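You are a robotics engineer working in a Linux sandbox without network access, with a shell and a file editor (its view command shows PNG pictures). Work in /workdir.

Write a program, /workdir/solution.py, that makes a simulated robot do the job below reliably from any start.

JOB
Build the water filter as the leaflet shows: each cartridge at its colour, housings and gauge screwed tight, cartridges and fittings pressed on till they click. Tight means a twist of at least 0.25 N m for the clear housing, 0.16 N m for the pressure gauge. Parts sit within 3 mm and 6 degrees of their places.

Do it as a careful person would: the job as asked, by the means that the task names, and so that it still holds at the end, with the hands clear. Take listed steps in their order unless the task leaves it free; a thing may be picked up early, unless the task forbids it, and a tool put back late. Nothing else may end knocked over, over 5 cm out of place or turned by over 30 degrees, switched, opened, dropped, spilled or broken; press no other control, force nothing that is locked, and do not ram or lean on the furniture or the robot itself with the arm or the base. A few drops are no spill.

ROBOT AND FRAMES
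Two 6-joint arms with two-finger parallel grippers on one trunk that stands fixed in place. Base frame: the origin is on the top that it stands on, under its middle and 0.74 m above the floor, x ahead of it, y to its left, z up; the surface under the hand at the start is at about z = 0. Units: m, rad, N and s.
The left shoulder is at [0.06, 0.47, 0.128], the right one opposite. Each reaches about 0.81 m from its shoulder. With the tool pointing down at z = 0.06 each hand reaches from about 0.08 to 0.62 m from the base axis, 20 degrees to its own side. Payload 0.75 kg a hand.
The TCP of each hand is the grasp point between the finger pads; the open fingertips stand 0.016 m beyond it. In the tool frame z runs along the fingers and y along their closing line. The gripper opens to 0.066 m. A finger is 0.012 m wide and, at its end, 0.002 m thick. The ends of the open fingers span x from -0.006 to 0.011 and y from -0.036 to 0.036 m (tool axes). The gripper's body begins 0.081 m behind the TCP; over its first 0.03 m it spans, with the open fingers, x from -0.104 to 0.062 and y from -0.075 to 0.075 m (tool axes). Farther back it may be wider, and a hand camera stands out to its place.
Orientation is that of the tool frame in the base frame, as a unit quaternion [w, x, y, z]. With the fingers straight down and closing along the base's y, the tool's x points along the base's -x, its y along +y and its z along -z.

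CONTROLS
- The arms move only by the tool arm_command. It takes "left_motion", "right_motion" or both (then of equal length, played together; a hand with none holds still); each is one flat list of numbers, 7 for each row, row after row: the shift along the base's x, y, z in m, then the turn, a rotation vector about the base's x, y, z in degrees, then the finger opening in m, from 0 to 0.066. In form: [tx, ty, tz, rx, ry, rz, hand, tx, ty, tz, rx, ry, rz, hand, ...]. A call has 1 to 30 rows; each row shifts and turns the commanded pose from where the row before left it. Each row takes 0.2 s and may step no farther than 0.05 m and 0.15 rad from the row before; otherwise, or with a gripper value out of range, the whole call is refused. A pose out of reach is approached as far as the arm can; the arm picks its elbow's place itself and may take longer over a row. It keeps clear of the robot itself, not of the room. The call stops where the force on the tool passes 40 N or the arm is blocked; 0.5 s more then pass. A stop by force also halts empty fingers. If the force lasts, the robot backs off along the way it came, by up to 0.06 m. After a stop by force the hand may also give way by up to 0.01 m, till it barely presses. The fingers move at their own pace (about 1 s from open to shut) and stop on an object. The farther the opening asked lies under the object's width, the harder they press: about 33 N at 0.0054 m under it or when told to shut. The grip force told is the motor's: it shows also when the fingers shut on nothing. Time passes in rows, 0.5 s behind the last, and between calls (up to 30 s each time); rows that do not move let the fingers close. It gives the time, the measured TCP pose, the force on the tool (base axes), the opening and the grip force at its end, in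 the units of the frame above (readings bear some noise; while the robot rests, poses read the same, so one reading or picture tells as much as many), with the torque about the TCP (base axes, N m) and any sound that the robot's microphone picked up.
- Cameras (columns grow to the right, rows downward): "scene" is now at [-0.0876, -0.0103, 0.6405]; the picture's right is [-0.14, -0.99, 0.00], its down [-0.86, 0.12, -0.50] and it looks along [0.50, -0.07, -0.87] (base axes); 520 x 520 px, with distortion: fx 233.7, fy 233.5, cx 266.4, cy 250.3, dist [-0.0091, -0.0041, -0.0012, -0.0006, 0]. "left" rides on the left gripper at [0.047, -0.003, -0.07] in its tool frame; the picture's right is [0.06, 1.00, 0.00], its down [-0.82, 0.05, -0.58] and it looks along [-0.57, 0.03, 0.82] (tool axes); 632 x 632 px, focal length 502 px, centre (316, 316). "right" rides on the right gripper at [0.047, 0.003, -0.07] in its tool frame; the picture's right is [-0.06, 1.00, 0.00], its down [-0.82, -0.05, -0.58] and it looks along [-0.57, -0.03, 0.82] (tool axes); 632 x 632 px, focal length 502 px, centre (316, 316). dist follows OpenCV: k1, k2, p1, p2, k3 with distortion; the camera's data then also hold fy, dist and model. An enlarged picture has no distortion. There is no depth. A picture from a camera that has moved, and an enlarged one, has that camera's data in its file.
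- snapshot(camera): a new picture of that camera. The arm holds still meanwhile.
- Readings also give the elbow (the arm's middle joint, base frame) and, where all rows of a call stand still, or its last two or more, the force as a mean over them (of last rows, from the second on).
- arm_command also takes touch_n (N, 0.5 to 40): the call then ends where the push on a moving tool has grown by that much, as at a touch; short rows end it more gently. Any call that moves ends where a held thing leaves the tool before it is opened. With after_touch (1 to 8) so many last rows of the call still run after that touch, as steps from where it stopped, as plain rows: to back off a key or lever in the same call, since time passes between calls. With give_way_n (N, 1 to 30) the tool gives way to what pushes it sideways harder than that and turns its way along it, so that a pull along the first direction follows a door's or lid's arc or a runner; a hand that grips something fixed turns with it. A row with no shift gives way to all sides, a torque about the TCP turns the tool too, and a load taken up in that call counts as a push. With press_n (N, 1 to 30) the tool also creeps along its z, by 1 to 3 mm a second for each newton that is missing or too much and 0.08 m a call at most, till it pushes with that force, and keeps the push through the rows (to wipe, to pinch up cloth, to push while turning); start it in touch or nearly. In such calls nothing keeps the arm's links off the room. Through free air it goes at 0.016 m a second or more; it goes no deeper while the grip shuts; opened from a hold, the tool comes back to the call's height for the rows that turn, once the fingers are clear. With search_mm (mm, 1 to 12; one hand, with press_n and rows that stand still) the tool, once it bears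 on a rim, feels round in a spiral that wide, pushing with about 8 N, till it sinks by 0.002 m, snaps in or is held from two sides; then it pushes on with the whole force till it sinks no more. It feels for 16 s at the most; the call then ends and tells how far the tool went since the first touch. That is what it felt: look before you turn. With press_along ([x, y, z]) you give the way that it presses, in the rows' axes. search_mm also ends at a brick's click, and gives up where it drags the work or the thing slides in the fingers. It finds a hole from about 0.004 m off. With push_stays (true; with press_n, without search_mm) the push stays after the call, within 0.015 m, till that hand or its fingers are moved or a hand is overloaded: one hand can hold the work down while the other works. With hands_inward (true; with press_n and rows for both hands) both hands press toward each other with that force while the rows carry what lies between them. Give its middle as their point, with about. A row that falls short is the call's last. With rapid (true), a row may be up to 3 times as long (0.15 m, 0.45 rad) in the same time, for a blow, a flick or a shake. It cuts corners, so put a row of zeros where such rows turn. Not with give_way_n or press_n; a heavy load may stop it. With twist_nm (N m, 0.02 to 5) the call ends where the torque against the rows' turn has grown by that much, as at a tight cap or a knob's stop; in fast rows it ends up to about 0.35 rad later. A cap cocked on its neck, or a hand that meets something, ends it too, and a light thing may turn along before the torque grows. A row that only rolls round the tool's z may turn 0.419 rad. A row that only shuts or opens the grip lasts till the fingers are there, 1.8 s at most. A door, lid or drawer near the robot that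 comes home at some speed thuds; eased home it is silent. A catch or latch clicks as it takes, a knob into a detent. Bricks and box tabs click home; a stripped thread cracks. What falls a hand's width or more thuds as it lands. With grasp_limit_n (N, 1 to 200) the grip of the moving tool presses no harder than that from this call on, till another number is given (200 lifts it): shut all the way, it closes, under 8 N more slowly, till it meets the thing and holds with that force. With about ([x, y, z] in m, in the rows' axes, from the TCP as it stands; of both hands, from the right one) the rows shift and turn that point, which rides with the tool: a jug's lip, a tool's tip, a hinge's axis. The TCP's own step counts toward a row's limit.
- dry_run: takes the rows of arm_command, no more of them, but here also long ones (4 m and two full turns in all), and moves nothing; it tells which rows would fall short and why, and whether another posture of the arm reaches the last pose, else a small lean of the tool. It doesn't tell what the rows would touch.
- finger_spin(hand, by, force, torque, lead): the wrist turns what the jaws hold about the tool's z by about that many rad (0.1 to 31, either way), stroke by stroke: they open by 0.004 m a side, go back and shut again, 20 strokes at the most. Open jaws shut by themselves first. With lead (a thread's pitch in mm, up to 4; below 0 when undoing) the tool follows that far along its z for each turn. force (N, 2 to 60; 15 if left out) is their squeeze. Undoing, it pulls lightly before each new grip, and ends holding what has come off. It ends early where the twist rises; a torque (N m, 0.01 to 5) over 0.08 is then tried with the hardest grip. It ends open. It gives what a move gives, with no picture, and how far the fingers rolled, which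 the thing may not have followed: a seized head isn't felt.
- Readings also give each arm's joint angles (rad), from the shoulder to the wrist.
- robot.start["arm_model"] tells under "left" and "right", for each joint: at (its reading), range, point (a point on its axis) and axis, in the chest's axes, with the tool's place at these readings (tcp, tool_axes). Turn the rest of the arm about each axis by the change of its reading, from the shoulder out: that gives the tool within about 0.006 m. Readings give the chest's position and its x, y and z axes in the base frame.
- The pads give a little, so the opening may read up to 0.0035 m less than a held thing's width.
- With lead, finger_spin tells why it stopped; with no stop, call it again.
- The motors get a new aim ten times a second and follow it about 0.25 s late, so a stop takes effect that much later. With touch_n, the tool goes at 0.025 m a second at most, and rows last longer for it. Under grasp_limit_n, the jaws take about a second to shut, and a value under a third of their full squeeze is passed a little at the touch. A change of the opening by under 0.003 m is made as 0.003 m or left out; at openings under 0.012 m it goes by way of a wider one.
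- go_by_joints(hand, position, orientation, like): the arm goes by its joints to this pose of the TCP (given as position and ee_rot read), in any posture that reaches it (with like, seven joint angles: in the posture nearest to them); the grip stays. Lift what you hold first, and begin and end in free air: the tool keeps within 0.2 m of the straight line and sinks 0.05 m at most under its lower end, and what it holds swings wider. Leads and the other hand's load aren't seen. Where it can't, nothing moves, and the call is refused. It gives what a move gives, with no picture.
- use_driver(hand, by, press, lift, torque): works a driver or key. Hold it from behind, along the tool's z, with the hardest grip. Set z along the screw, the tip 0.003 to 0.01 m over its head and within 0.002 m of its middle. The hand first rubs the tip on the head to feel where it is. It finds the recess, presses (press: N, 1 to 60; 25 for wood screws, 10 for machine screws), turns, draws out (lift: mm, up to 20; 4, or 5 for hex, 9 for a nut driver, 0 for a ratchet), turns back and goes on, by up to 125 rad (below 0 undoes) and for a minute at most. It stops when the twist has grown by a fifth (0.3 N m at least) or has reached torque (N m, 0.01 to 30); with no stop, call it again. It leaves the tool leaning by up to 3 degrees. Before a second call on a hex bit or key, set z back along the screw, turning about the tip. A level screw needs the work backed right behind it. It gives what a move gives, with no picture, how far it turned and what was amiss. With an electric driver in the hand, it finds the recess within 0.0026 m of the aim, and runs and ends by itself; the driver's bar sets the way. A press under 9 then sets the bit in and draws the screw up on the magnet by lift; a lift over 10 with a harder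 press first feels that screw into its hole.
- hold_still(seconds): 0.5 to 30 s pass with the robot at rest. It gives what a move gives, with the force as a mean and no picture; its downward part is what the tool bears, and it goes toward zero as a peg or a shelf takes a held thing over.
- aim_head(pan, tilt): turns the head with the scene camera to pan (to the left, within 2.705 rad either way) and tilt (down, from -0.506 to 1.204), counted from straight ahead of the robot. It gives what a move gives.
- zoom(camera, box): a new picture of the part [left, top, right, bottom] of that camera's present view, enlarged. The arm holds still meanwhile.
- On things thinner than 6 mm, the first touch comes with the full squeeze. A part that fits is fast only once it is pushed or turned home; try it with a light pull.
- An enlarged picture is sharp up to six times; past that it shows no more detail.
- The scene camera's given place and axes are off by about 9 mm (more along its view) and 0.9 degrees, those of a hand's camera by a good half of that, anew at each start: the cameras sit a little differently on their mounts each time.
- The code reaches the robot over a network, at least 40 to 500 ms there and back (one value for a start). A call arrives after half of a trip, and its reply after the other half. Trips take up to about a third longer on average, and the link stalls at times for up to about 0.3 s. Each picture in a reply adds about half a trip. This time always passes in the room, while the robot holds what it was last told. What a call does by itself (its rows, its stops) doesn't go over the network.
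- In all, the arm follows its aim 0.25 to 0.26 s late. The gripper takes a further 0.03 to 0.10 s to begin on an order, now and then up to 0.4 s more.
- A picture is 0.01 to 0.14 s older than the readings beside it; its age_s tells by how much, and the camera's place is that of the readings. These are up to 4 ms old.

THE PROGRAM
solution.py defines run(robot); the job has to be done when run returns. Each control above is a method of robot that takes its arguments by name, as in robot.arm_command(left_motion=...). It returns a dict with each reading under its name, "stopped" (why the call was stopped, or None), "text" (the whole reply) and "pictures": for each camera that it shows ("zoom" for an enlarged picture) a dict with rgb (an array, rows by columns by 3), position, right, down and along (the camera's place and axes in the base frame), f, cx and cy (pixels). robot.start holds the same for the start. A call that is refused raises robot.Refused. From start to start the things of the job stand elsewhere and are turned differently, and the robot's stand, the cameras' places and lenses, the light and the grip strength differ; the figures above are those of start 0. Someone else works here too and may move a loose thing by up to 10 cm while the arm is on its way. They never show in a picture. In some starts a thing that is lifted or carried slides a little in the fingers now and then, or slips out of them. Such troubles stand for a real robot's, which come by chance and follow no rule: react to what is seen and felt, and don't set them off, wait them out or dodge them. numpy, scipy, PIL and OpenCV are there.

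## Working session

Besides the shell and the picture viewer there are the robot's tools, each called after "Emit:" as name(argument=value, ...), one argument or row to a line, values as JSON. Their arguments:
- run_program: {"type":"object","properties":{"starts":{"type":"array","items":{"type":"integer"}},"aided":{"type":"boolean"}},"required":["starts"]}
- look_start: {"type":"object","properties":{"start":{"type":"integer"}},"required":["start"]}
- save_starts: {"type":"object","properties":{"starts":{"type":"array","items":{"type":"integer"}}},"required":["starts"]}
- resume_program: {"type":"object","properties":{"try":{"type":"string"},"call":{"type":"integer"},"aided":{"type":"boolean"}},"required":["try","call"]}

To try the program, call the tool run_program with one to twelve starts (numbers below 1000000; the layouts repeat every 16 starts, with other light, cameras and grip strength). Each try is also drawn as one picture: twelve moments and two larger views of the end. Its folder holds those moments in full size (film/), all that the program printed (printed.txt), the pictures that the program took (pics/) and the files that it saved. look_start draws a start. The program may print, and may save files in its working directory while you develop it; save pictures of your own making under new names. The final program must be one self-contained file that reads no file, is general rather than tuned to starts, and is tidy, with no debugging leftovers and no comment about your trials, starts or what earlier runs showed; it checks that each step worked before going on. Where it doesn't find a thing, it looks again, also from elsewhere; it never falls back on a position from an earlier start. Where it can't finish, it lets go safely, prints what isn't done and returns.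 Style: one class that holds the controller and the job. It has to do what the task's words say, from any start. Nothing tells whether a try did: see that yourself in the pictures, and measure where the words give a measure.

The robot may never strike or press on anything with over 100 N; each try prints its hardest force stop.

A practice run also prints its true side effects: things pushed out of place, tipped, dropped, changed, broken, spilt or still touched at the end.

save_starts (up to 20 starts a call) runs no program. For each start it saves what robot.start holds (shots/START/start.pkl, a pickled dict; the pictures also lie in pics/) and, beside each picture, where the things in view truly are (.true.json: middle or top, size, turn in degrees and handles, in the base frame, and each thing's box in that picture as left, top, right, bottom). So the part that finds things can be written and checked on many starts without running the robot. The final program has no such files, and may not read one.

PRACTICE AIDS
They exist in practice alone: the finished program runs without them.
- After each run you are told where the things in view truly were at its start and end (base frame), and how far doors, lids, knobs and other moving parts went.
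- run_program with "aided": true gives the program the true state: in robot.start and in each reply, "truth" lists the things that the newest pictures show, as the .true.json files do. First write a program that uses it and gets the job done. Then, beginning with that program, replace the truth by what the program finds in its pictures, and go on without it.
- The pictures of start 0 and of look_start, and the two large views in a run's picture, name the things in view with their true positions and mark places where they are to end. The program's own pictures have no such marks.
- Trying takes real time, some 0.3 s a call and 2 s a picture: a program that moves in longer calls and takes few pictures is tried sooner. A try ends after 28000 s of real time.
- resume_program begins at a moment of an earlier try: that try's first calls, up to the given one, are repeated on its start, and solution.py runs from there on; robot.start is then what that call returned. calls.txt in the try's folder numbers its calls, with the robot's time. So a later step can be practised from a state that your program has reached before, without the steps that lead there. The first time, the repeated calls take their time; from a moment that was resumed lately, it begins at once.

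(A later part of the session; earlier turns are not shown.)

```bash
cd /workdir; wc -l src/*.py dev/harness.py; cat src/a_geometry.py src/b_models.py
```

```text
  216 src/a_geometry.py
  128 src/b_models.py
  241 src/c_vision.py
  108 src/d_arm.py
  240 src/e_seeing.py
  160 src/f_planning.py
  211 src/g_job.py
   71 dev/harness.py
 1375 total
"""Builds the three-stage water filter with both arms.

The head camera finds the base and the parts, and each arm calibrates itself against the base with its hand
camera. Every part is then looked at closely, gripped, looked at again in the fingers, mounted and checked.
"""
import itertools
from types import SimpleNamespace

import cv2
import numpy as np
from scipy.ndimage import map_coordinates, maximum_filter
from scipy.optimize import least_squares
from scipy.spatial.transform import Rotation

rad, norm = np.radians, np.linalg.norm
X, Y, Z = np.eye(3)


# ---------------------------------------------------------------- geometry (poses are 4 x 4, or stacks of them)

def turn(vector):
    return Rotation.from_rotvec(np.reshape(vector, (-1, 3))).as_matrix().reshape(np.shape(vector) + (3,))


def about(axis, angle):
    return turn(np.multiply.outer(angle, axis))


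def pose(position=(0, 0, 0), axes=np.eye(3)):
    T = np.zeros(np.broadcast_shapes(np.shape(position)[:-1], axes.shape[:-2]) + (4, 4))
    T[..., :3, :3], T[..., :3, 3], T[..., 3, 3] = axes, position, 1
    return T


def origin(T):
    return T[..., :3, 3]


def inv(T):
    return np.linalg.inv(T)


def place(T, points):
    """Points of a frame in the frame's parent."""
    return points @ np.swapaxes(T[..., :3, :3], -1, -2) + T[..., None, :3, 3]


def shifted(T, shift):
    return pose(origin(T) + shift, T[..., :3, :3])


def spun(T, angle):
    return T @ pose(axes=about(Z, angle))


def nudged(T, steps, frame=None):
    """T shifted and turned by each row of steps, in this frame or else in the parent's axes at T's origin."""
    frame, steps = pose(origin(T)) if frame is None else frame, np.asarray(steps, float)
    return frame @ pose(steps[..., :3], turn(steps[..., 3:])) @ (inv(frame) @ T)


def heading(vector):
    return np.arctan2(vector[..., 1], vector[..., 0])


def lean(T):
    return np.arccos(np.clip(T[..., 2, 2], -1, 1))


def ramp(value, low, high):
    return np.clip((value - low) / (high - low), 0, 1)


def circle(radius, z=0.0, count=8):
    a = np.arange(count) * 2 * np.pi / count
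    return np.c_[radius * np.cos(a), radius * np.sin(a), np.full(count, z)]


def grid(*axes):
    return np.stack(np.meshgrid(*axes, indexing='ij'), -1).reshape(-1, len(axes)).astype(float)


# A shape is an array of cone frustums, one a row: end a, end b, radius at a, radius at b, bore.

def lathe(*sections, at=(0, 0), bore=0):
    """Upright frustums from (z0, z1, r0[, r1]) in mm."""
    return np.array([[*at, s[0], *at, s[1], s[2], s[-1], bore] for s in sections]) / 1000


def pipe(points, radius):
    """Cylinders along a line of points in mm."""
    return np.array([[*a, *b, radius, radius, 0] for a, b in zip(points, points[1:])]) / 1000


def moved(T, shape):
    return np.c_[place(T, shape[:, :3]), place(T, shape[:, 3:6]), shape[:, 6:]]


def skin(frustum, count=10):
    """Points on the side of a frustum."""
    a, b, (ra, rb, _) = frustum.reshape(3, 3)
    out = circle(1, count=count) @ np.linalg.svd([b - a])[2][[1, 2, 0]]
    return np.linspace(a + ra * out, b + rb * out, 2 + int(norm(b - a) / 0.025)).reshape(-1, 3)


def gap_to_shape(points, shape):
    """Signed distance from each point to the shape."""
    length = norm(shape[:, 3:6] - shape[:, :3], axis=1)
    d = points[..., None, :] - shape[:, :3]
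    along = np.einsum('...ij,ij->...i', d, shape[:, 3:6] - shape[:, :3]) / length
    off = np.sqrt(np.maximum(np.einsum('...i,...i', d, d) - along ** 2, 0))
    side = off - shape[:, 6] - (shape[:, 7] - shape[:, 6]) * np.clip(along / length, 0, 1)
    side = np.maximum(side, np.where(shape[:, 8] > 0, shape[:, 8] - off, -1))
    end = np.maximum(-along, along - length)
    return (np.hypot(np.maximum(side, 0), np.maximum(end, 0)) + np.minimum(np.maximum(side, end), 0)).min(-1)


def gap_to_box(points, T, half):
    """Signed distance from each point to a box that stands on the frame T."""
    d = abs(place(inv(T), points) - half * Z) - half
    return norm(np.maximum(d, 0), axis=-1) + np.minimum(d.max(-1), 0)


# ---------------------------------------------------------------- the arms

UPPER_ARM, CRANK, FOREARM, WRIST = np.hypot(0.06, 0.3), np.arctan2(0.06, 0.3), 0.3, 0.1997
REACH = 0.599
LIMITS = rad([[-150, -95, 5, -110, 12, -166], [150, 66, 165, 110, 121, 166]])
PLAY = rad([0.12, 0.68, 0.38, 0.2, 0.27, 0.08])
WIDEST, TIP = 0.066, 0.016


def elbow_of(arm, q):
    R = arm.stand[:3, :3] @ about(Z, arm.side * q[..., 0]) @ about(Y, q[..., 1] + CRANK)
    return origin(arm.stand) + UPPER_ARM * R[..., 2]


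def forward(arm, q):
    forearm = arm.stand[:3, :3] @ about(Z, arm.side * q[..., 0]) @ about(Y, q[..., 1] + q[..., 2])
    R = forearm @ about(Z, arm.side * q[..., 3]) @ about(Y, q[..., 4]) @ about(Z, arm.side * q[..., 5])
    return pose(elbow_of(arm, q) + FOREARM * forearm[..., 2] + WRIST * R[..., 2], R)


def wrist_of(T):
    return origin(T) - WRIST * T[..., :3, 2]


def inverse(arm, T):
    T = inv(arm.stand) @ T
    w = wrist_of(T)
    bend = np.arccos(np.clip(((w * w).sum(-1) - UPPER_ARM ** 2 - FOREARM ** 2) / (2 * UPPER_ARM * FOREARM), -1, 0.9995))
    rise = (np.arctan2(norm(w[..., :2], axis=-1), w[..., 2])
            - np.arctan2(FOREARM * np.sin(bend), UPPER_ARM + FOREARM * np.cos(bend)))
    M = np.swapaxes(about(Z, heading(w)) @ about(Y, rise + bend), -1, -2) @ T[..., :3, :3]
    return np.stack([arm.side * heading(w), rise - CRANK, bend + CRANK, arm.side * heading(M[..., 2]),
                     lean(M), arm.side * np.arctan2(M[..., 2, 1], -M[..., 2, 0])], -1)


def stretch(arm, T):
    return norm(wrist_of(T) - origin(arm.stand), axis=-1)


def reaches(arm, T):
    q = inverse(arm, T)
    return (stretch(arm, T) <= REACH) & ((q >= LIMITS[0]) & (q <= LIMITS[1])).all(-1)


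def drawn_in(arm, T):
    """The tool pose moved level toward the shoulder as far as the reach demands."""
    w = wrist_of(T) - origin(arm.stand)
    room = np.sqrt(max((REACH - 0.001) ** 2 - w[2] ** 2, 0.01))
    return shifted(T, w * [1, 1, 0] * min(room / norm(w[:2]) - 1, 0))


def joint_path(arm, q, goals, step):
    """Joint angles from q on, along straight lines of the TCP through the goals."""
    path = np.array([q])
    for goal in goals:
        q, end = path[-1], inverse(arm, goal)
        start = origin(forward(arm, q))
        count = int(np.ceil(max(norm(origin(goal) - start) / step, abs(end - q).max() / min(6 * step, 0.13), 1e-3)))
        axes = forward(arm, np.linspace(q, end, count + 1))[:, :3, :3]
        path = np.vstack([path, inverse(arm, pose(np.linspace(start, origin(goal), count + 1), axes))[1:]])
    return path


def tool_pose(position, yaw, tilt=0.0):
    """Fingers down, closing across yaw, their tips leaning toward yaw by tilt."""
    return pose(position, about(Z, yaw) @ about(Y, np.pi - tilt))


def backed(T, distance):
    return shifted(T, -np.asarray(distance)[..., None] * T[..., :3, 2])


def bearing(arm, position):
    return heading(position - origin(arm.stand))


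def finger_points(opening, side, spacing=15):
    """Points on one finger, in the tool frame."""
    back = np.linspace(-16, 75, 1 + int(91 / spacing))
    width = np.interp(back, [-16, 0, 20, 45, 55], [7, 12, 18, 26, 20])
    faces = zip(np.interp(back, [0, 55], [0, 6]), np.interp(back, [-16, 0, 20, 40, 55], [3, 9, 19, 27, 30]))
    return np.array([[x * w, side * (500 * opening + y), -b] for b, w, face in zip(back, width, faces)
                     for x in np.linspace(-1, 1, int(45 / spacing)) for y in face]) / 1000


PALM = np.vstack([grid([-22, 0, 22], np.linspace(-76, 76, 9), [-75]), grid([-22, 22], [-76, -38, 38, 76], [-100]),
                  grid([-35, 35], [-20, 0, 20], [-75]), grid([40, 62], [-12, 12], [-70, -95]),
                  grid([-110, -85, -60], [-30, 0, 30], [-95, -140]),
                  circle(35, -130), circle(35, -170), circle(35, -210)]) / 1000


def hand_points(opening, spacing=15):
    return np.vstack([finger_points(opening, 1, spacing), finger_points(opening, -1, spacing), PALM])


# ---------------------------------------------------------------- the parts (mm; z up from each one's foot)

YAWS = rad(np.arange(0, 360, 15))
TILTS = rad([0, 8, -8, 16, -16, 24, -24, 32, -32, 45, -45])


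def model(shape, marks, rims=None, lines=np.zeros((0, 6))):
    """Marks are (colour, weight, points); rims tell which ends of each frustum show as an edge."""
    return SimpleNamespace(shape=shape, lines=lines, rims=rims or [(1, 1)] * len(shape),
                           marks=[(tint, weight, np.array(points) / 1000) for tint, weight, points in marks],
                           skin=np.vstack([np.zeros((0, 3)), *map(skin, shape)]))


def part_model(shape, marks, rims, width, grips, steepest, wall=0):
    """A part and its grasps, by grip and yaw. A grip is (height of the pads, height of the fingertips' lowest corner);
    width is what the fingers close on, at the wall's radius if they pinch one; steepest is their tilt in mounting."""
    part = model(shape, marks, rims)
    part.round = not shape[:, [0, 1, 3, 4]].any()
    part.width, part.opening, part.steepest = width / 1000, min((width + (14 if wall else 24)) / 1000, WIDEST), rad(steepest)
    part.ranks, pads, tips, walls, part.tilts = np.array(
        [(rank, *grip, side, tilt) for rank, grip in enumerate(np.array(grips) / 1000)
         for side in sorted({wall / 1000, -wall / 1000}) for tilt in TILTS]).T
    depth = (pads - tips - 0.007 * abs(np.sin(part.tilts))) / np.cos(part.tilts)
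    pinch = np.c_[0.01 * np.sin(part.tilts) * (wall > 0), walls, pads]
    held = backed(tool_pose(pinch, 0, part.tilts), TIP - np.clip(depth, 0.001, 0.02))
    part.grasps = spun(np.eye(4), YAWS) @ held[:, None]
    top = -(place(inv(held), part.skin)[..., 2]).min(1)
    part.standoffs = np.maximum(top + TIP + 0.022, 0.05)
    shut, wide = hand_points(part.width, 9), hand_points(part.opening, 9)
    probes = np.vstack([shut[shut[:, 2] < -0.004], *[wide - back * Z for back in (0.0, 0.015, 0.03, 0.045)]])
    part.fits = np.array([gap_to_shape(place(grasps[:1] if part.round else grasps, probes), shape).min(1) > 0.0005
                          for grasps in part.grasps])
    return part


def axis_points(*heights):
    return [(0, 0, z) for z in heights]


def border(x, y, z, way):
    """Points and directions round a rectangle; an edge shows to an eye on the left of its direction."""
    corners = np.array([[x, y, z], [-x, y, z], [-x, -y, z], [x, -y, z]])[::way] / 1000
    return np.array([[*a + (b - a) * t, *(b - a) / norm(b - a)] for a, b in zip(corners, np.roll(corners, -1, 0))
                     for t in np.linspace(0, 1, int(norm(b - a) / 0.008))[1:-1]])


def cartridge(tint):
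    return part_model(lathe((0, 86.2, 18), (86.2, 88, 18, 16.4)),
                      [(tint, 1, axis_points(10, 25, 40, 55)), (tint, 1, circle(11, 88)), (tint, -1, circle(25, 88))],
                      [(1, 0), (1, 1)], width=36, grips=[(52, 40), (72, 60)], steepest=17)


NECK = [(x, 0, z) for x, z in [(0, 34.4), (0, 110), (2.5, 120), (7.5, 127.5), (15.5, 133), (25, 136), (36, 136.8),
                               (47, 135), (56.5, 128.5), (62, 118.5), (63, 108), (63, 98)]]
PARTS = {
    'housing': part_model(
        lathe((0, 18.5, 27.5), (18.5, 110, 26.4), (110, 124.5, 27.5), (124.5, 128, 27.5, 24)),
        [('white', 1, circle(20, 128)), ('white', -1, circle(45, 128))],
        [(1, 1), (0, 0), (1, 0), (1, 0)], width=54, grips=[(116, 104), (92, 80)], steepest=25),
    'green cartridge': cartridge('green'),
    'black cartridge': cartridge('black'),
    'ring': part_model(
        lathe((0.7, 5.3, 28.4), bore=22.2), [('red', 1, circle(25.5, 4, 16)), ('red', -1, circle(10, 4))],
        [(1, 1)], width=6.2, grips=[(3, -0.7)], steepest=33, wall=25.3),
    'knob': part_model(
        lathe((0, 13, 11.5), (13, 24.5, 16.5), (24.5, 27, 16.5, 14.5)),
        [('blue', 1, circle(11, 27)), ('blue', -1, circle(26, 22))],
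        [(1, 0), (1, 0), (1, 1)], width=33, grips=[(19, 10)], steepest=25),
    'wheel': part_model(
        lathe((0, 11.7, 15), (11.7, 13, 15, 13.9)), [('yellow', 1, circle(7, 13)), ('yellow', -1, circle(23, 10))],
        [(1, 0), (1, 1)], width=30, grips=[(8, 3)], steepest=17),
    'gauge': part_model(
        lathe((0, 14, 10.5), (14, 32, 20), (32, 34, 20, 17.3)), [('white', 1, circle(10, 34)), ('white', -1, circle(23, 34))],
        [(1, 0), (1, 0), (1, 1)], width=40, grips=[(24, 14)], steepest=9),
    'white cartridge': cartridge('white'),
    'elbow': part_model(
        np.vstack([lathe((0, 15, 12.5), (15, 31.7, 10.6), (31.7, 35.8, 10.6, 6.5)),
                   pipe([(5, 0, 25), (23.8, 0, 25)], 8.6), pipe([(23.8, 0, 25), (27.8, 0, 25)], 6.8)]),
        [('grey', 1, circle(6, 34)), ('grey', 0.5, axis_points(8, 20)), ('grey', -1, circle(38, 20))],
        [(1, 1), (0, 0), (1, 1), (0, 1), (0, 1)], width=25, grips=[(11, 4)], steepest=17),
    'spout': part_model(
        np.vstack([lathe((0, 28.7, 16), (28.7, 34.4, 16, 11)), pipe(NECK, 4)]),
        [('grey', 1, circle(9, 34)), ('grey', -1, circle(26, 30))],
        [(1, 0), (1, 1)] + [(0, 0)] * 10 + [(0, 1)], width=8, grips=[(88, 72), (60, 48)], steepest=9),
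}

PLATE = np.array([0.07, 0.19, 0.0165])
SOCKETS = [(20, 82), (20, 0), (20, -82)]
STUDS = {'gauge': (-38, 152, 4.1, 44.8), 'elbow': (35, 158, 4.7, 45.5), 'wheel': (-46, 0, 3, 39.3),
         'knob': (-38, -152, 3.9, 45.5), 'spout': (35, -158, 5.8, 45.7)}
BASE = model(
    np.vstack([lathe((33, 52, 21.7), (52, 53, 21.7, 20.9), (53, 68.2, 5), at=at) for at in SOCKETS]
              + [lathe((33, top, radius), at=(x, y)) for x, y, radius, top in STUDS.values()]),
    [('white', 1, [(x, y + d, 53) for x, y in SOCKETS for d in (-13, 13)]),
     ('grey', 2, grid([-55, 0, 55], [-175, -120, -41, 41, 120, 175], [33])),
     ('grey', -1, [*grid([-100, 110], [-150, -50, 50, 150], [0]), *grid([-30, 30], [-225, 225], [0])])],
    rims=[(1, 0), (1, 0), (0, 1)] * 3 + [(0, 1)] * 5,
    lines=np.vstack([border(69.1, 189.1, 30.5, 1), border(69.4, 189.5, 1.9, -1)]))

# The leaflet, from the right end of its lower edge, leans back against the window sill.
LEAFLET_WIDTH, LEAFLET_SLOPE, SILL = 0.42, 0.72, 0.17
LEAFLET = model(np.zeros((0, 9)), [('grey', 2, grid([4, 12], np.arange(15, 380, 20), [4])),
                                   ('wood', 2, grid([-5, -12], np.arange(15, 380, 20), [0])),
                                   ('grey', 1, grid(np.arange(20, 160, 20), [6, 14], [0])),
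                                   ('wood', 1, grid(np.arange(20, 160, 20), [-6, -14], [0]))])


def seat(kind, at, home, entry, yaw=0):
    """A place on the base: the height of the part's foot when it is home, and when it first meets its guide."""
    return SimpleNamespace(kind=kind, T=spun(pose(np.array([*at[:2], home]) / 1000), rad(yaw)), entry=(entry - home) / 1000)


STEPS = ([seat(kind, STUDS[kind], 33, STUDS[kind][3]) for kind in ('gauge', 'knob', 'wheel')]
         + [seat('elbow', STUDS['elbow'], 33, STUDS['elbow'][3], yaw=90)]
         + [seat('ring', at, 33, 53) for at in SOCKETS]
         + [seat(colour + ' cartridge', at, 53, 68.2) for colour, at in zip(('white', 'black', 'green'), SOCKETS)]
         + [seat('housing', SOCKETS[i], 39, 141) for i in (1, 0, 2)]
         + [seat('spout', STUDS['spout'], 33, STUDS['spout'][3], yaw=-90)])
THREADS = {'gauge': SimpleNamespace(lead=1.5, torque=0.2, travel=0.0045, tips=[0.014]),
           'housing': SimpleNamespace(lead=2, torque=0.31, travel=0.008, tips=[0.104, 0.09, 0.078, 0.066])}

MAST = pipe([(0, 0, 0), (0, 0, 60), (-30, 0, 260), (-80, 0, 600)], 42)
TURRET = lathe((-128, -108, 110), (-108, 45, 70))
REST_HEIGHT, RING_RADIUS, SOCKET_RADIUS = 0.012, 0.0254, 0.0217
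HOVER = 0.016
RELAY_COST = 3
```

```bash
cd /workdir; cat src/c_vision.py src/d_arm.py
```

```text
# ---------------------------------------------------------------- pictures

def blur(image, sigma):
    return cv2.GaussianBlur(image, (0, 0), sigma)


def wood_colour(rgb):
    sample = rgb[::4, ::4].reshape(-1, 3) + 6.0
    r, g, b = sample.T
    wood = sample[(r > 1.05 * g) & (r < 1.8 * g) & (g > 1.2 * b) & (g < 2.8 * b) & (g > 30)]
    return np.median(wood, 0) if len(wood) > 300 else np.array([135, 100, 60])


def tints(rgb, wood):
    """How much each pixel looks like each colour, with the wooden top as the colour reference."""
    r, g, b = np.moveaxis((blur(rgb, 1) + 6) / wood * [1.35, 1, 0.6], 2, 0).astype('f4')
    green, blue = ramp(g / np.maximum(r, b), 1.1, 1.28), ramp(b / np.maximum(r, g), 1.08, 1.25)
    grey = ramp(b / r, 0.52, 0.66) * ramp(r / g, 1.33, 1.22) * (1 - green) * (1 - blue)
    return dict(red=ramp(r / g, 1.7, 2.2), green=green, blue=blue, grey=grey, white=grey * ramp(g, 0.9, 1.5),
                wood=ramp(b / r, 0.66, 0.52) * ramp(r / g, 1.1, 1.2) * ramp(r / g, 2.2, 1.7),
                black=np.maximum(grey * ramp(g, 1.1, 0.75), ramp(g, 0.5, 0.3)),
                yellow=ramp(g * g / b, 2.3, 3.4) * ramp(g / b, 1.8, 2.1) * ramp(r / g, 1.6, 1.4))


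def make_view(picture, wood=None):
    rgb = picture['rgb'].astype('f4')
    wood = wood_colour(rgb) if wood is None else wood
    u, _, v = np.linalg.svd(np.c_[picture['right'], picture['down'], picture['along']])
    shade = np.log(blur(rgb, 0.7) + 25)
    gx, gy = cv2.Sobel(shade, -1, 1, 0) / 8, cv2.Sobel(shade, -1, 0, 1) / 8
    return SimpleNamespace(T=pose(picture['position'], u @ v), f=picture['f'], shade=shade, wood=wood, tints=tints(rgb, wood),
                           grains={}, centre=np.array([picture['cx'], picture['cy']]), open=np.ones(rgb.shape[:2], 'u1'),
                           tensor=np.stack([gx * gx - gy * gy, 2 * gx * gy, gx * gx + gy * gy], -1).sum(2))


def project(view, points, camera=None):
    p = place(inv(view.T if camera is None else camera), points)
    return p[..., :2] / np.maximum(p[..., 2:], 1e-3) * view.f + view.centre


def pick(view, image, pixels):
    """The image's values at these pixels, and which of them the view shows."""
    height, width = view.open.shape
    u, v = np.rint(pixels[..., 0]).astype(int), np.rint(pixels[..., 1]).astype(int)
    inside = (u > 1) & (u < width - 2) & (v > 1) & (v < height - 2)
    u, v = u.clip(0, width - 1), v.clip(0, height - 1)
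    return image[v, u], inside & (view.open[v, u] > 0)


def in_sight(points, eye, shape):
    way = (eye - points) / norm(eye - points, axis=1)[:, None]
    probes = points[:, None] + np.geomspace(0.001, 0.16, 22)[:, None] * way[:, None]
    ends, radii = shape[:, :6].reshape(-1, 2, 3), shape[:, 6:8].max(1)[:, None]
    near = ((ends.max(1) + radii > probes.min((0, 1))) & (ends.min(1) - radii < probes.max((0, 1)))).all(1)
    return gap_to_shape(probes, shape[near]).min(1) > -0.0002


def outline(model, eye, others=None):
    """Points and directions of the edges that a model shows to an eye, all in the model's frame."""
    lines = model.lines[(np.cross(Z, model.lines[:, 3:]) * (eye - model.lines[:, :3])).sum(1) > 0]
    points, ways = [lines[:, :3]], [lines[:, 3:]]
    for (*ends, ra, rb, bore), rims in zip(model.shape, model.rims):
        a, b = np.reshape(ends, (2, 3))
        length = norm(b - a)
        axis = (b - a) / length
        front = eye - a - (eye - a) @ axis * axis
        distance = norm(front)
        front, beside = front / distance, np.cross(axis, front / distance)
        for centre, radius in itertools.compress([(a, ra), (b, rb), (b, bore)], [*rims, bore > 0]):
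            out = circle(1, count=int(np.clip(radius * 2200, 12, 48))) @ [front, beside, axis]
            points.append(centre + radius * out)
            ways.append(np.cross(axis, out))
        graze = (ra + (rb - ra) * ((eye - a) @ axis) / length) / distance
        if abs(graze) < 0.95:
            count = int(np.ceil(length / 0.004))
            for side in (-1, 1):
                out = graze * front + side * np.sqrt(1 - graze ** 2) * beside
                run = b - a + (rb - ra) * out
                points.append(a + ra * out + np.outer((np.arange(count) + 0.5) / count, run))
                ways.append(np.tile(run / norm(run), (count, 1)))
    points, ways = np.vstack(points), np.vstack(ways)
    seen = in_sight(points, eye, model.shape if others is None else np.vstack([model.shape, others]))
    return points[seen], ways[seen]


def edges_of(view, model, T, others=None):
    back = inv(T)
    return outline(model, place(back, view.T[:3, 3])[0], None if others is None else moved(back, others))


def across(view, points, ways):
    """Where edge points show in the picture, and the edges' normals there."""
    pixels = project(view, points)
    way = project(view, points + 1e-4 * ways) - pixels
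    return pixels, way[..., ::-1] * [1, -1] / np.maximum(norm(way, axis=-1, keepdims=True), 1e-9)


def edge_score(view, edges, poses, sigma):
    """For each pose, from -1 to 1: how well the picture's edges run along the model's."""
    sigma = 2 ** (round(2 * np.log2(sigma)) / 2)
    if sigma not in view.grains:
        tensor = blur(view.tensor, sigma)
        view.grains[sigma] = tensor[..., :2] / (tensor[..., 2:] + 0.002 / sigma)
    points, ways = edges
    pixels, n = across(view, place(poses, points), ways @ np.swapaxes(poses[..., :3, :3], -1, -2))
    found, shown = pick(view, view.grains[sigma], pixels)
    agree = found[..., 0] * (n[..., 0] ** 2 - n[..., 1] ** 2) + found[..., 1] * 2 * n[..., 0] * n[..., 1]
    return (agree * shown).sum(-1) / np.maximum(shown.sum(-1), max(12, len(points) / 4))


def colour_score(view, model, poses):
    """For each pose, up to 1: how well the picture's colours match the model's."""
    total = weights = 0
    for tint, weight, points in model.marks:
        found, shown = pick(view, view.tints[tint], project(view, place(poses, points)))
        total = total + weight * (found * shown).mean(-1)
        weights = weights + max(weight, 0) * np.maximum(shown.mean(-1), 0.4)
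    return total / weights


def score(view, model, poses, sigma=1, others=None):
    """For each of several poses that lie close together, up to 1: how well the picture shows the model there."""
    edges = edges_of(view, model, poses[len(poses) // 2], others)
    return edge_score(view, edges, poses, sigma) + 0.5 * colour_score(view, model, poses) - 0.5


def pixel_size(view, T):
    return norm(origin(T) - origin(view.T)) / view.f


def search(view, model, T, spans, frame=None, others=None):
    """The pose within spans of T (three shifts, three turns) that matches the view best, and its score."""
    spans, pixel = np.array(spans, float), pixel_size(view, T)
    pivot = origin(T if frame is None else frame)
    lever = np.r_[1, 1, 1, [norm(place(T, model.skin) - pivot, axis=1).max()] * 3]
    step = 1.5 * pixel
    while np.prod(2 * np.ceil(spans * lever / step) + 1) > 3000:
        step *= 1.2
    while True:
        counts = np.ceil(spans * lever / step).astype(int)
        poses = nudged(T, grid(*[np.linspace(-s, s, 2 * n + 1) for s, n in zip(spans, counts)]), frame)
        scores = score(view, model, poses, max(0.5 * step / pixel, 1), others)
        T = poses[scores.argmax()]
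        if step < 1.6 * pixel:
            return T, scores.max()
        spans, step = np.minimum(spans, 1.2 * step / lever), max(step / 2.5, 1.5 * pixel)


def match(view, model, T, width, others=None):
    """The model's edge points that have a picture edge within width pixels, with its place and normal."""
    points, ways = edges_of(view, model, T, others)
    pixels, n = across(view, place(T, points), ways @ T[:3, :3].T)
    offsets = np.arange(-width - 1, width + 1.1, 0.5)
    probes = pixels[:, None] + offsets[:, None] * n[:, None]
    values = np.stack([map_coordinates(view.shade[..., c], probes.T[::-1], order=1, mode='nearest').T
                       for c in range(3)], -1)
    slope = norm(values[:, 2:] - values[:, :-2], axis=-1)
    peak = (slope[:, 1:-1] >= slope[:, :-2]) & (slope[:, 1:-1] > slope[:, 2:])
    k = (peak * slope[:, 1:-1] * np.exp(-(offsets[2:-2] / (width + 0.5)) ** 2)).argmax(1)
    rows = np.arange(len(k))
    low, top, high = (slope[rows, k + i] for i in range(3))
    offset = offsets[k + 2] + 0.25 * (low - high) / np.minimum(low - 2 * top + high, -1e-6)
    good = peak[rows, k] & (top > 0.03) & pick(view, view.open, probes)[1].all(1)
    return points[good], (pixels + offset[:, None] * n)[good], n[good]


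def misfit(view, matches, T, camera=None):
    points, pixels, normals = matches
    return ((project(view, place(T, points), camera) - pixels) * normals).sum(1)


def refine(view, model, T, spreads, frame=None, others=None, widths=(4, 3, 2)):
    """T moved onto the picture's edges; spreads tell how far it may be off in each of the six ways."""
    spreads, x = np.array(spreads, float), np.zeros(6)
    for width in widths:
        matches = match(view, model, nudged(T, x * spreads, frame), width, others)
        x = least_squares(lambda x: np.r_[misfit(view, matches, nudged(T, x * spreads, frame)), x],
                          x, loss='cauchy', f_scale=width / 3).x
    return nudged(T, x * spreads, frame)


def fit_ring(view, starts, spreads):
    """The ring pose near one of the starts that runs through the red there, and the share of its length that shows red."""
    line, spreads = circle(RING_RADIUS, 0.003, 120), np.array(spreads, float)
    red = np.argwhere((view.tints['red'] > 0.5) & (view.open > 0))[:, ::-1]
    red = red[norm(red - project(view, origin(starts[0]))[0], axis=1) < 0.04 / pixel_size(view, starts[0])]
    red = red[::1 + len(red) // 500]
    if len(red) < 40:
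        return starts[0], 0

    def offsets(T):
        pixels, normals = across(view, place(T, line), np.cross(Z, line) @ T[:3, :3].T)
        nearest = ((pixels ** 2).sum(1) - 2 * red @ pixels.T).argmin(1)
        return ((red - pixels[nearest]) * normals[nearest]).sum(1) * pixel_size(view, starts[0]) / 0.002

    fits = [(least_squares(lambda x: np.r_[offsets(nudged(T, x * spreads)), x], np.zeros(6), loss='cauchy', f_scale=2,
                           max_nfev=25), T) for T in starts]
    fit, T = min(fits, key=lambda item: item[0].cost)
    T = nudged(T, fit.x * spreads)
    found, shown = pick(view, view.tints['red'], project(view, place(T, line)))
    return T, (found * shown).sum() / max(shown.sum(), 40)


def cover(mask, pixels):
    cv2.fillConvexPoly(mask, cv2.convexHull(np.rint(pixels).clip(-5000, 5000).astype('i4')), 1)


def explain(view, bodies, tints=('white', 'grey', 'black')):
    """Takes the plain colours of known convex bodies out of the view, so that they pass for nothing else."""
    mask = np.zeros_like(view.open)
    for points in bodies:
        if place(inv(view.T), points)[:, 2].min() > 0.03:
            cover(mask, project(view, points))
    for tint in tints:
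        view.tints[tint] = view.tints[tint] * (1 - cv2.dilate(mask, np.ones((5, 5), 'u1')))


def spot(view, part, spots, peaks, others):
    """Upright poses, with their scores, where the view shows a part; spots is a map of places, NaN where none can be."""
    free = ~np.isnan(spots[..., 0])
    colour = colour_score(view, part, pose(spots[free]))
    free[free] = colour > 0.1
    if not free.any():
        return []
    poses = spun(pose(spots[free]), heading(origin(view.T) - spots[free]))
    core = np.flatnonzero(~part.shape[:, [0, 1, 3, 4]].any(1))
    edges = outline(model(part.shape[core], [], [part.rims[i] for i in core]), np.array([0.4, 0, 0.6]))
    rough = np.full(free.shape, -1.0)
    rough[free] = 0.5 * colour[colour > 0.1] + edge_score(view, edges, poses, 0.002 / pixel_size(view, poses[len(poses) // 2]))
    tops = np.flatnonzero((rough == maximum_filter(rough, 7))[free])
    found = []
    for T in poses[tops[np.argsort(-rough[free][tops])[:peaks]]]:
        if not part.round:
            tries = nudged(T, grid(*[np.linspace(-0.008, 0.008, 9)] * 2, *[[0]] * 4))
            tries = [spun(tries, yaw) for yaw in np.arange(0, 6.28, 0.21)]
            T = np.concatenate(tries)[np.argmax([score(view, part, t, max(0.0012 / pixel_size(view, T), 1)) for t in tries])]
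        spans = [0.006, 0.006, 0, 0, 0, 0] if part.round else [0.003, 0.003, 0, 0, 0, 0.15]
        found.append(search(view, part, T, spans, others=others))
    return found


# ---------------------------------------------------------------- the robot at work

class Setback(Exception):
    """A step did not go as planned."""


class FilterBuilder:
    def __init__(self, robot):
        self.robot = robot
        self.reading = dict(robot.start)
        self.arms = [self.new_arm('left', -1), self.new_arm('right', 1)]
        self.scene_fix = np.eye(4)
        self.tiles = self.base = self.leaflet = None
        self.parts = []

    def new_arm(self, hand, side):
        """An arm's state: `told` is the arm as its readings have it, `errors` its calibration."""
        stand = pose([0.06, -0.47 * side, 0.128])
        arm = SimpleNamespace(hand=hand, side=side, stand=stand, told=SimpleNamespace(side=side, stand=stand),
                              errors=np.zeros((3, 6)), opening=WIDEST, load=None, hold=None, parked=False, wood=None)
        self.forget_aim(arm)
        return arm

    # ------------------------------------------------------------ moving

    def call(self, control, **arguments):
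        try:
            reply = getattr(self.robot, control)(**arguments)
        except self.robot.Refused as refusal:
            raise Setback(f'{control} was refused: {refusal}') from refusal
        self.reading.update(reply)
        return reply

    def read(self, arm):
        return pose(self.reading[arm.hand + '_position'],
                    Rotation.from_quat(np.roll(self.reading[arm.hand + '_ee_rot'], -1)).as_matrix())

    def joints(self, arm):
        return inverse(arm.told, self.read(arm)) + arm.errors[0]

    def tool(self, arm):
        return forward(arm, self.joints(arm))

    def width(self, arm):
        return self.reading[arm.hand + '_grip_width']

    def forget_aim(self, arm):
        arm.aim, arm.bias = self.read(arm), np.zeros(6)

    def send(self, arm, rows, **options):
        """Plays rows; a stop, a short row or a press leaves the robot's aim where the hand is."""
        arm.parked = False
        for i in range(0, len(rows), 30):
            reply = self.call('arm_command', **{arm.hand + '_motion': np.ravel(rows[i:i + 30]).tolist()}, **options)
            reply['stopped'] = reply['stopped'] or ('out of reach' if 'out of reach' in reply['text'] else None)
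            if reply['stopped'] or 'press_n' in options:
                self.forget_aim(arm)
                break
        return reply

    def wait(self, arm, rows=1, **options):
        return self.send(arm, [[0] * 6 + [arm.opening]] * rows, **options)

    def fingers(self, arm, opening):
        arm.opening = opening
        self.wait(arm)

    def press(self, arm, force, **options):
        """Presses straight down; tells whether something clicked."""
        heard = self.wait(arm, 5, press_n=force, press_along=[0, 0, -1], **options)['text'].partition('heard:')[2]
        return any(sound in heard.partition('\n')[0] for sound in ('snap', 'click'))

    def lag(self, arm):
        return inverse(arm.told, arm.aim) - inverse(arm.told, self.read(arm))

    def move(self, arm, *goals, step=0.04):
        """Moves through the goals, leading each joint by its sag and by its friction play."""
        path = joint_path(arm, self.joints(arm), goals, step)
        if step > 0.008:
            path = np.vstack([path[:-1], path[-2] + np.outer([0.55, 0.88, 1], path[-1] - path[-2])])
        lag, rows, aim = self.lag(arm), [], arm.aim
        for q, way in zip(path[1:], np.diff(path, axis=0)):
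            lag = lag + (arm.bias + np.sign(way) * PLAY - lag) * ramp(abs(way), 0, rad(0.06)) ** 2
            before, aim = aim, forward(arm.told, q - arm.errors[0] + lag)
            shift = origin(aim) - origin(before)
            spin = Rotation.from_matrix(aim[:3, :3] @ before[:3, :3].T).as_rotvec()
            count = int(np.ceil(max(norm(shift) / 0.0495, norm(spin) / 0.148, 1e-3)))
            rows += [[*shift / count, *np.degrees(spin) / count, arm.opening]] * count
        arm.aim = aim
        stopped = self.send(arm, rows)['stopped']
        if stopped:
            raise Setback(f'the {arm.hand} arm stopped: {stopped}')
        lag = self.lag(arm)
        arm.bias = np.clip(arm.bias, lag - PLAY, lag + PLAY)
        if step <= 0.008:
            sliding = (self.joints(arm) - path[0]) * np.sign(way) > rad(0.1)
            arm.bias[sliding] = (lag - np.sign(way) * PLAY)[sliding]

    def settle(self, arm, goal, tolerance=0.001, tries=3):
        """Creeps to the goal till the readings agree with it; gives the error that is left."""
        for _ in range(tries):
            self.move(arm, goal, step=0.004)
            error = origin(self.tool(arm)) - origin(goal)
            if norm(error * [1, 1, 0.6]) < tolerance:
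                break
        return error
```

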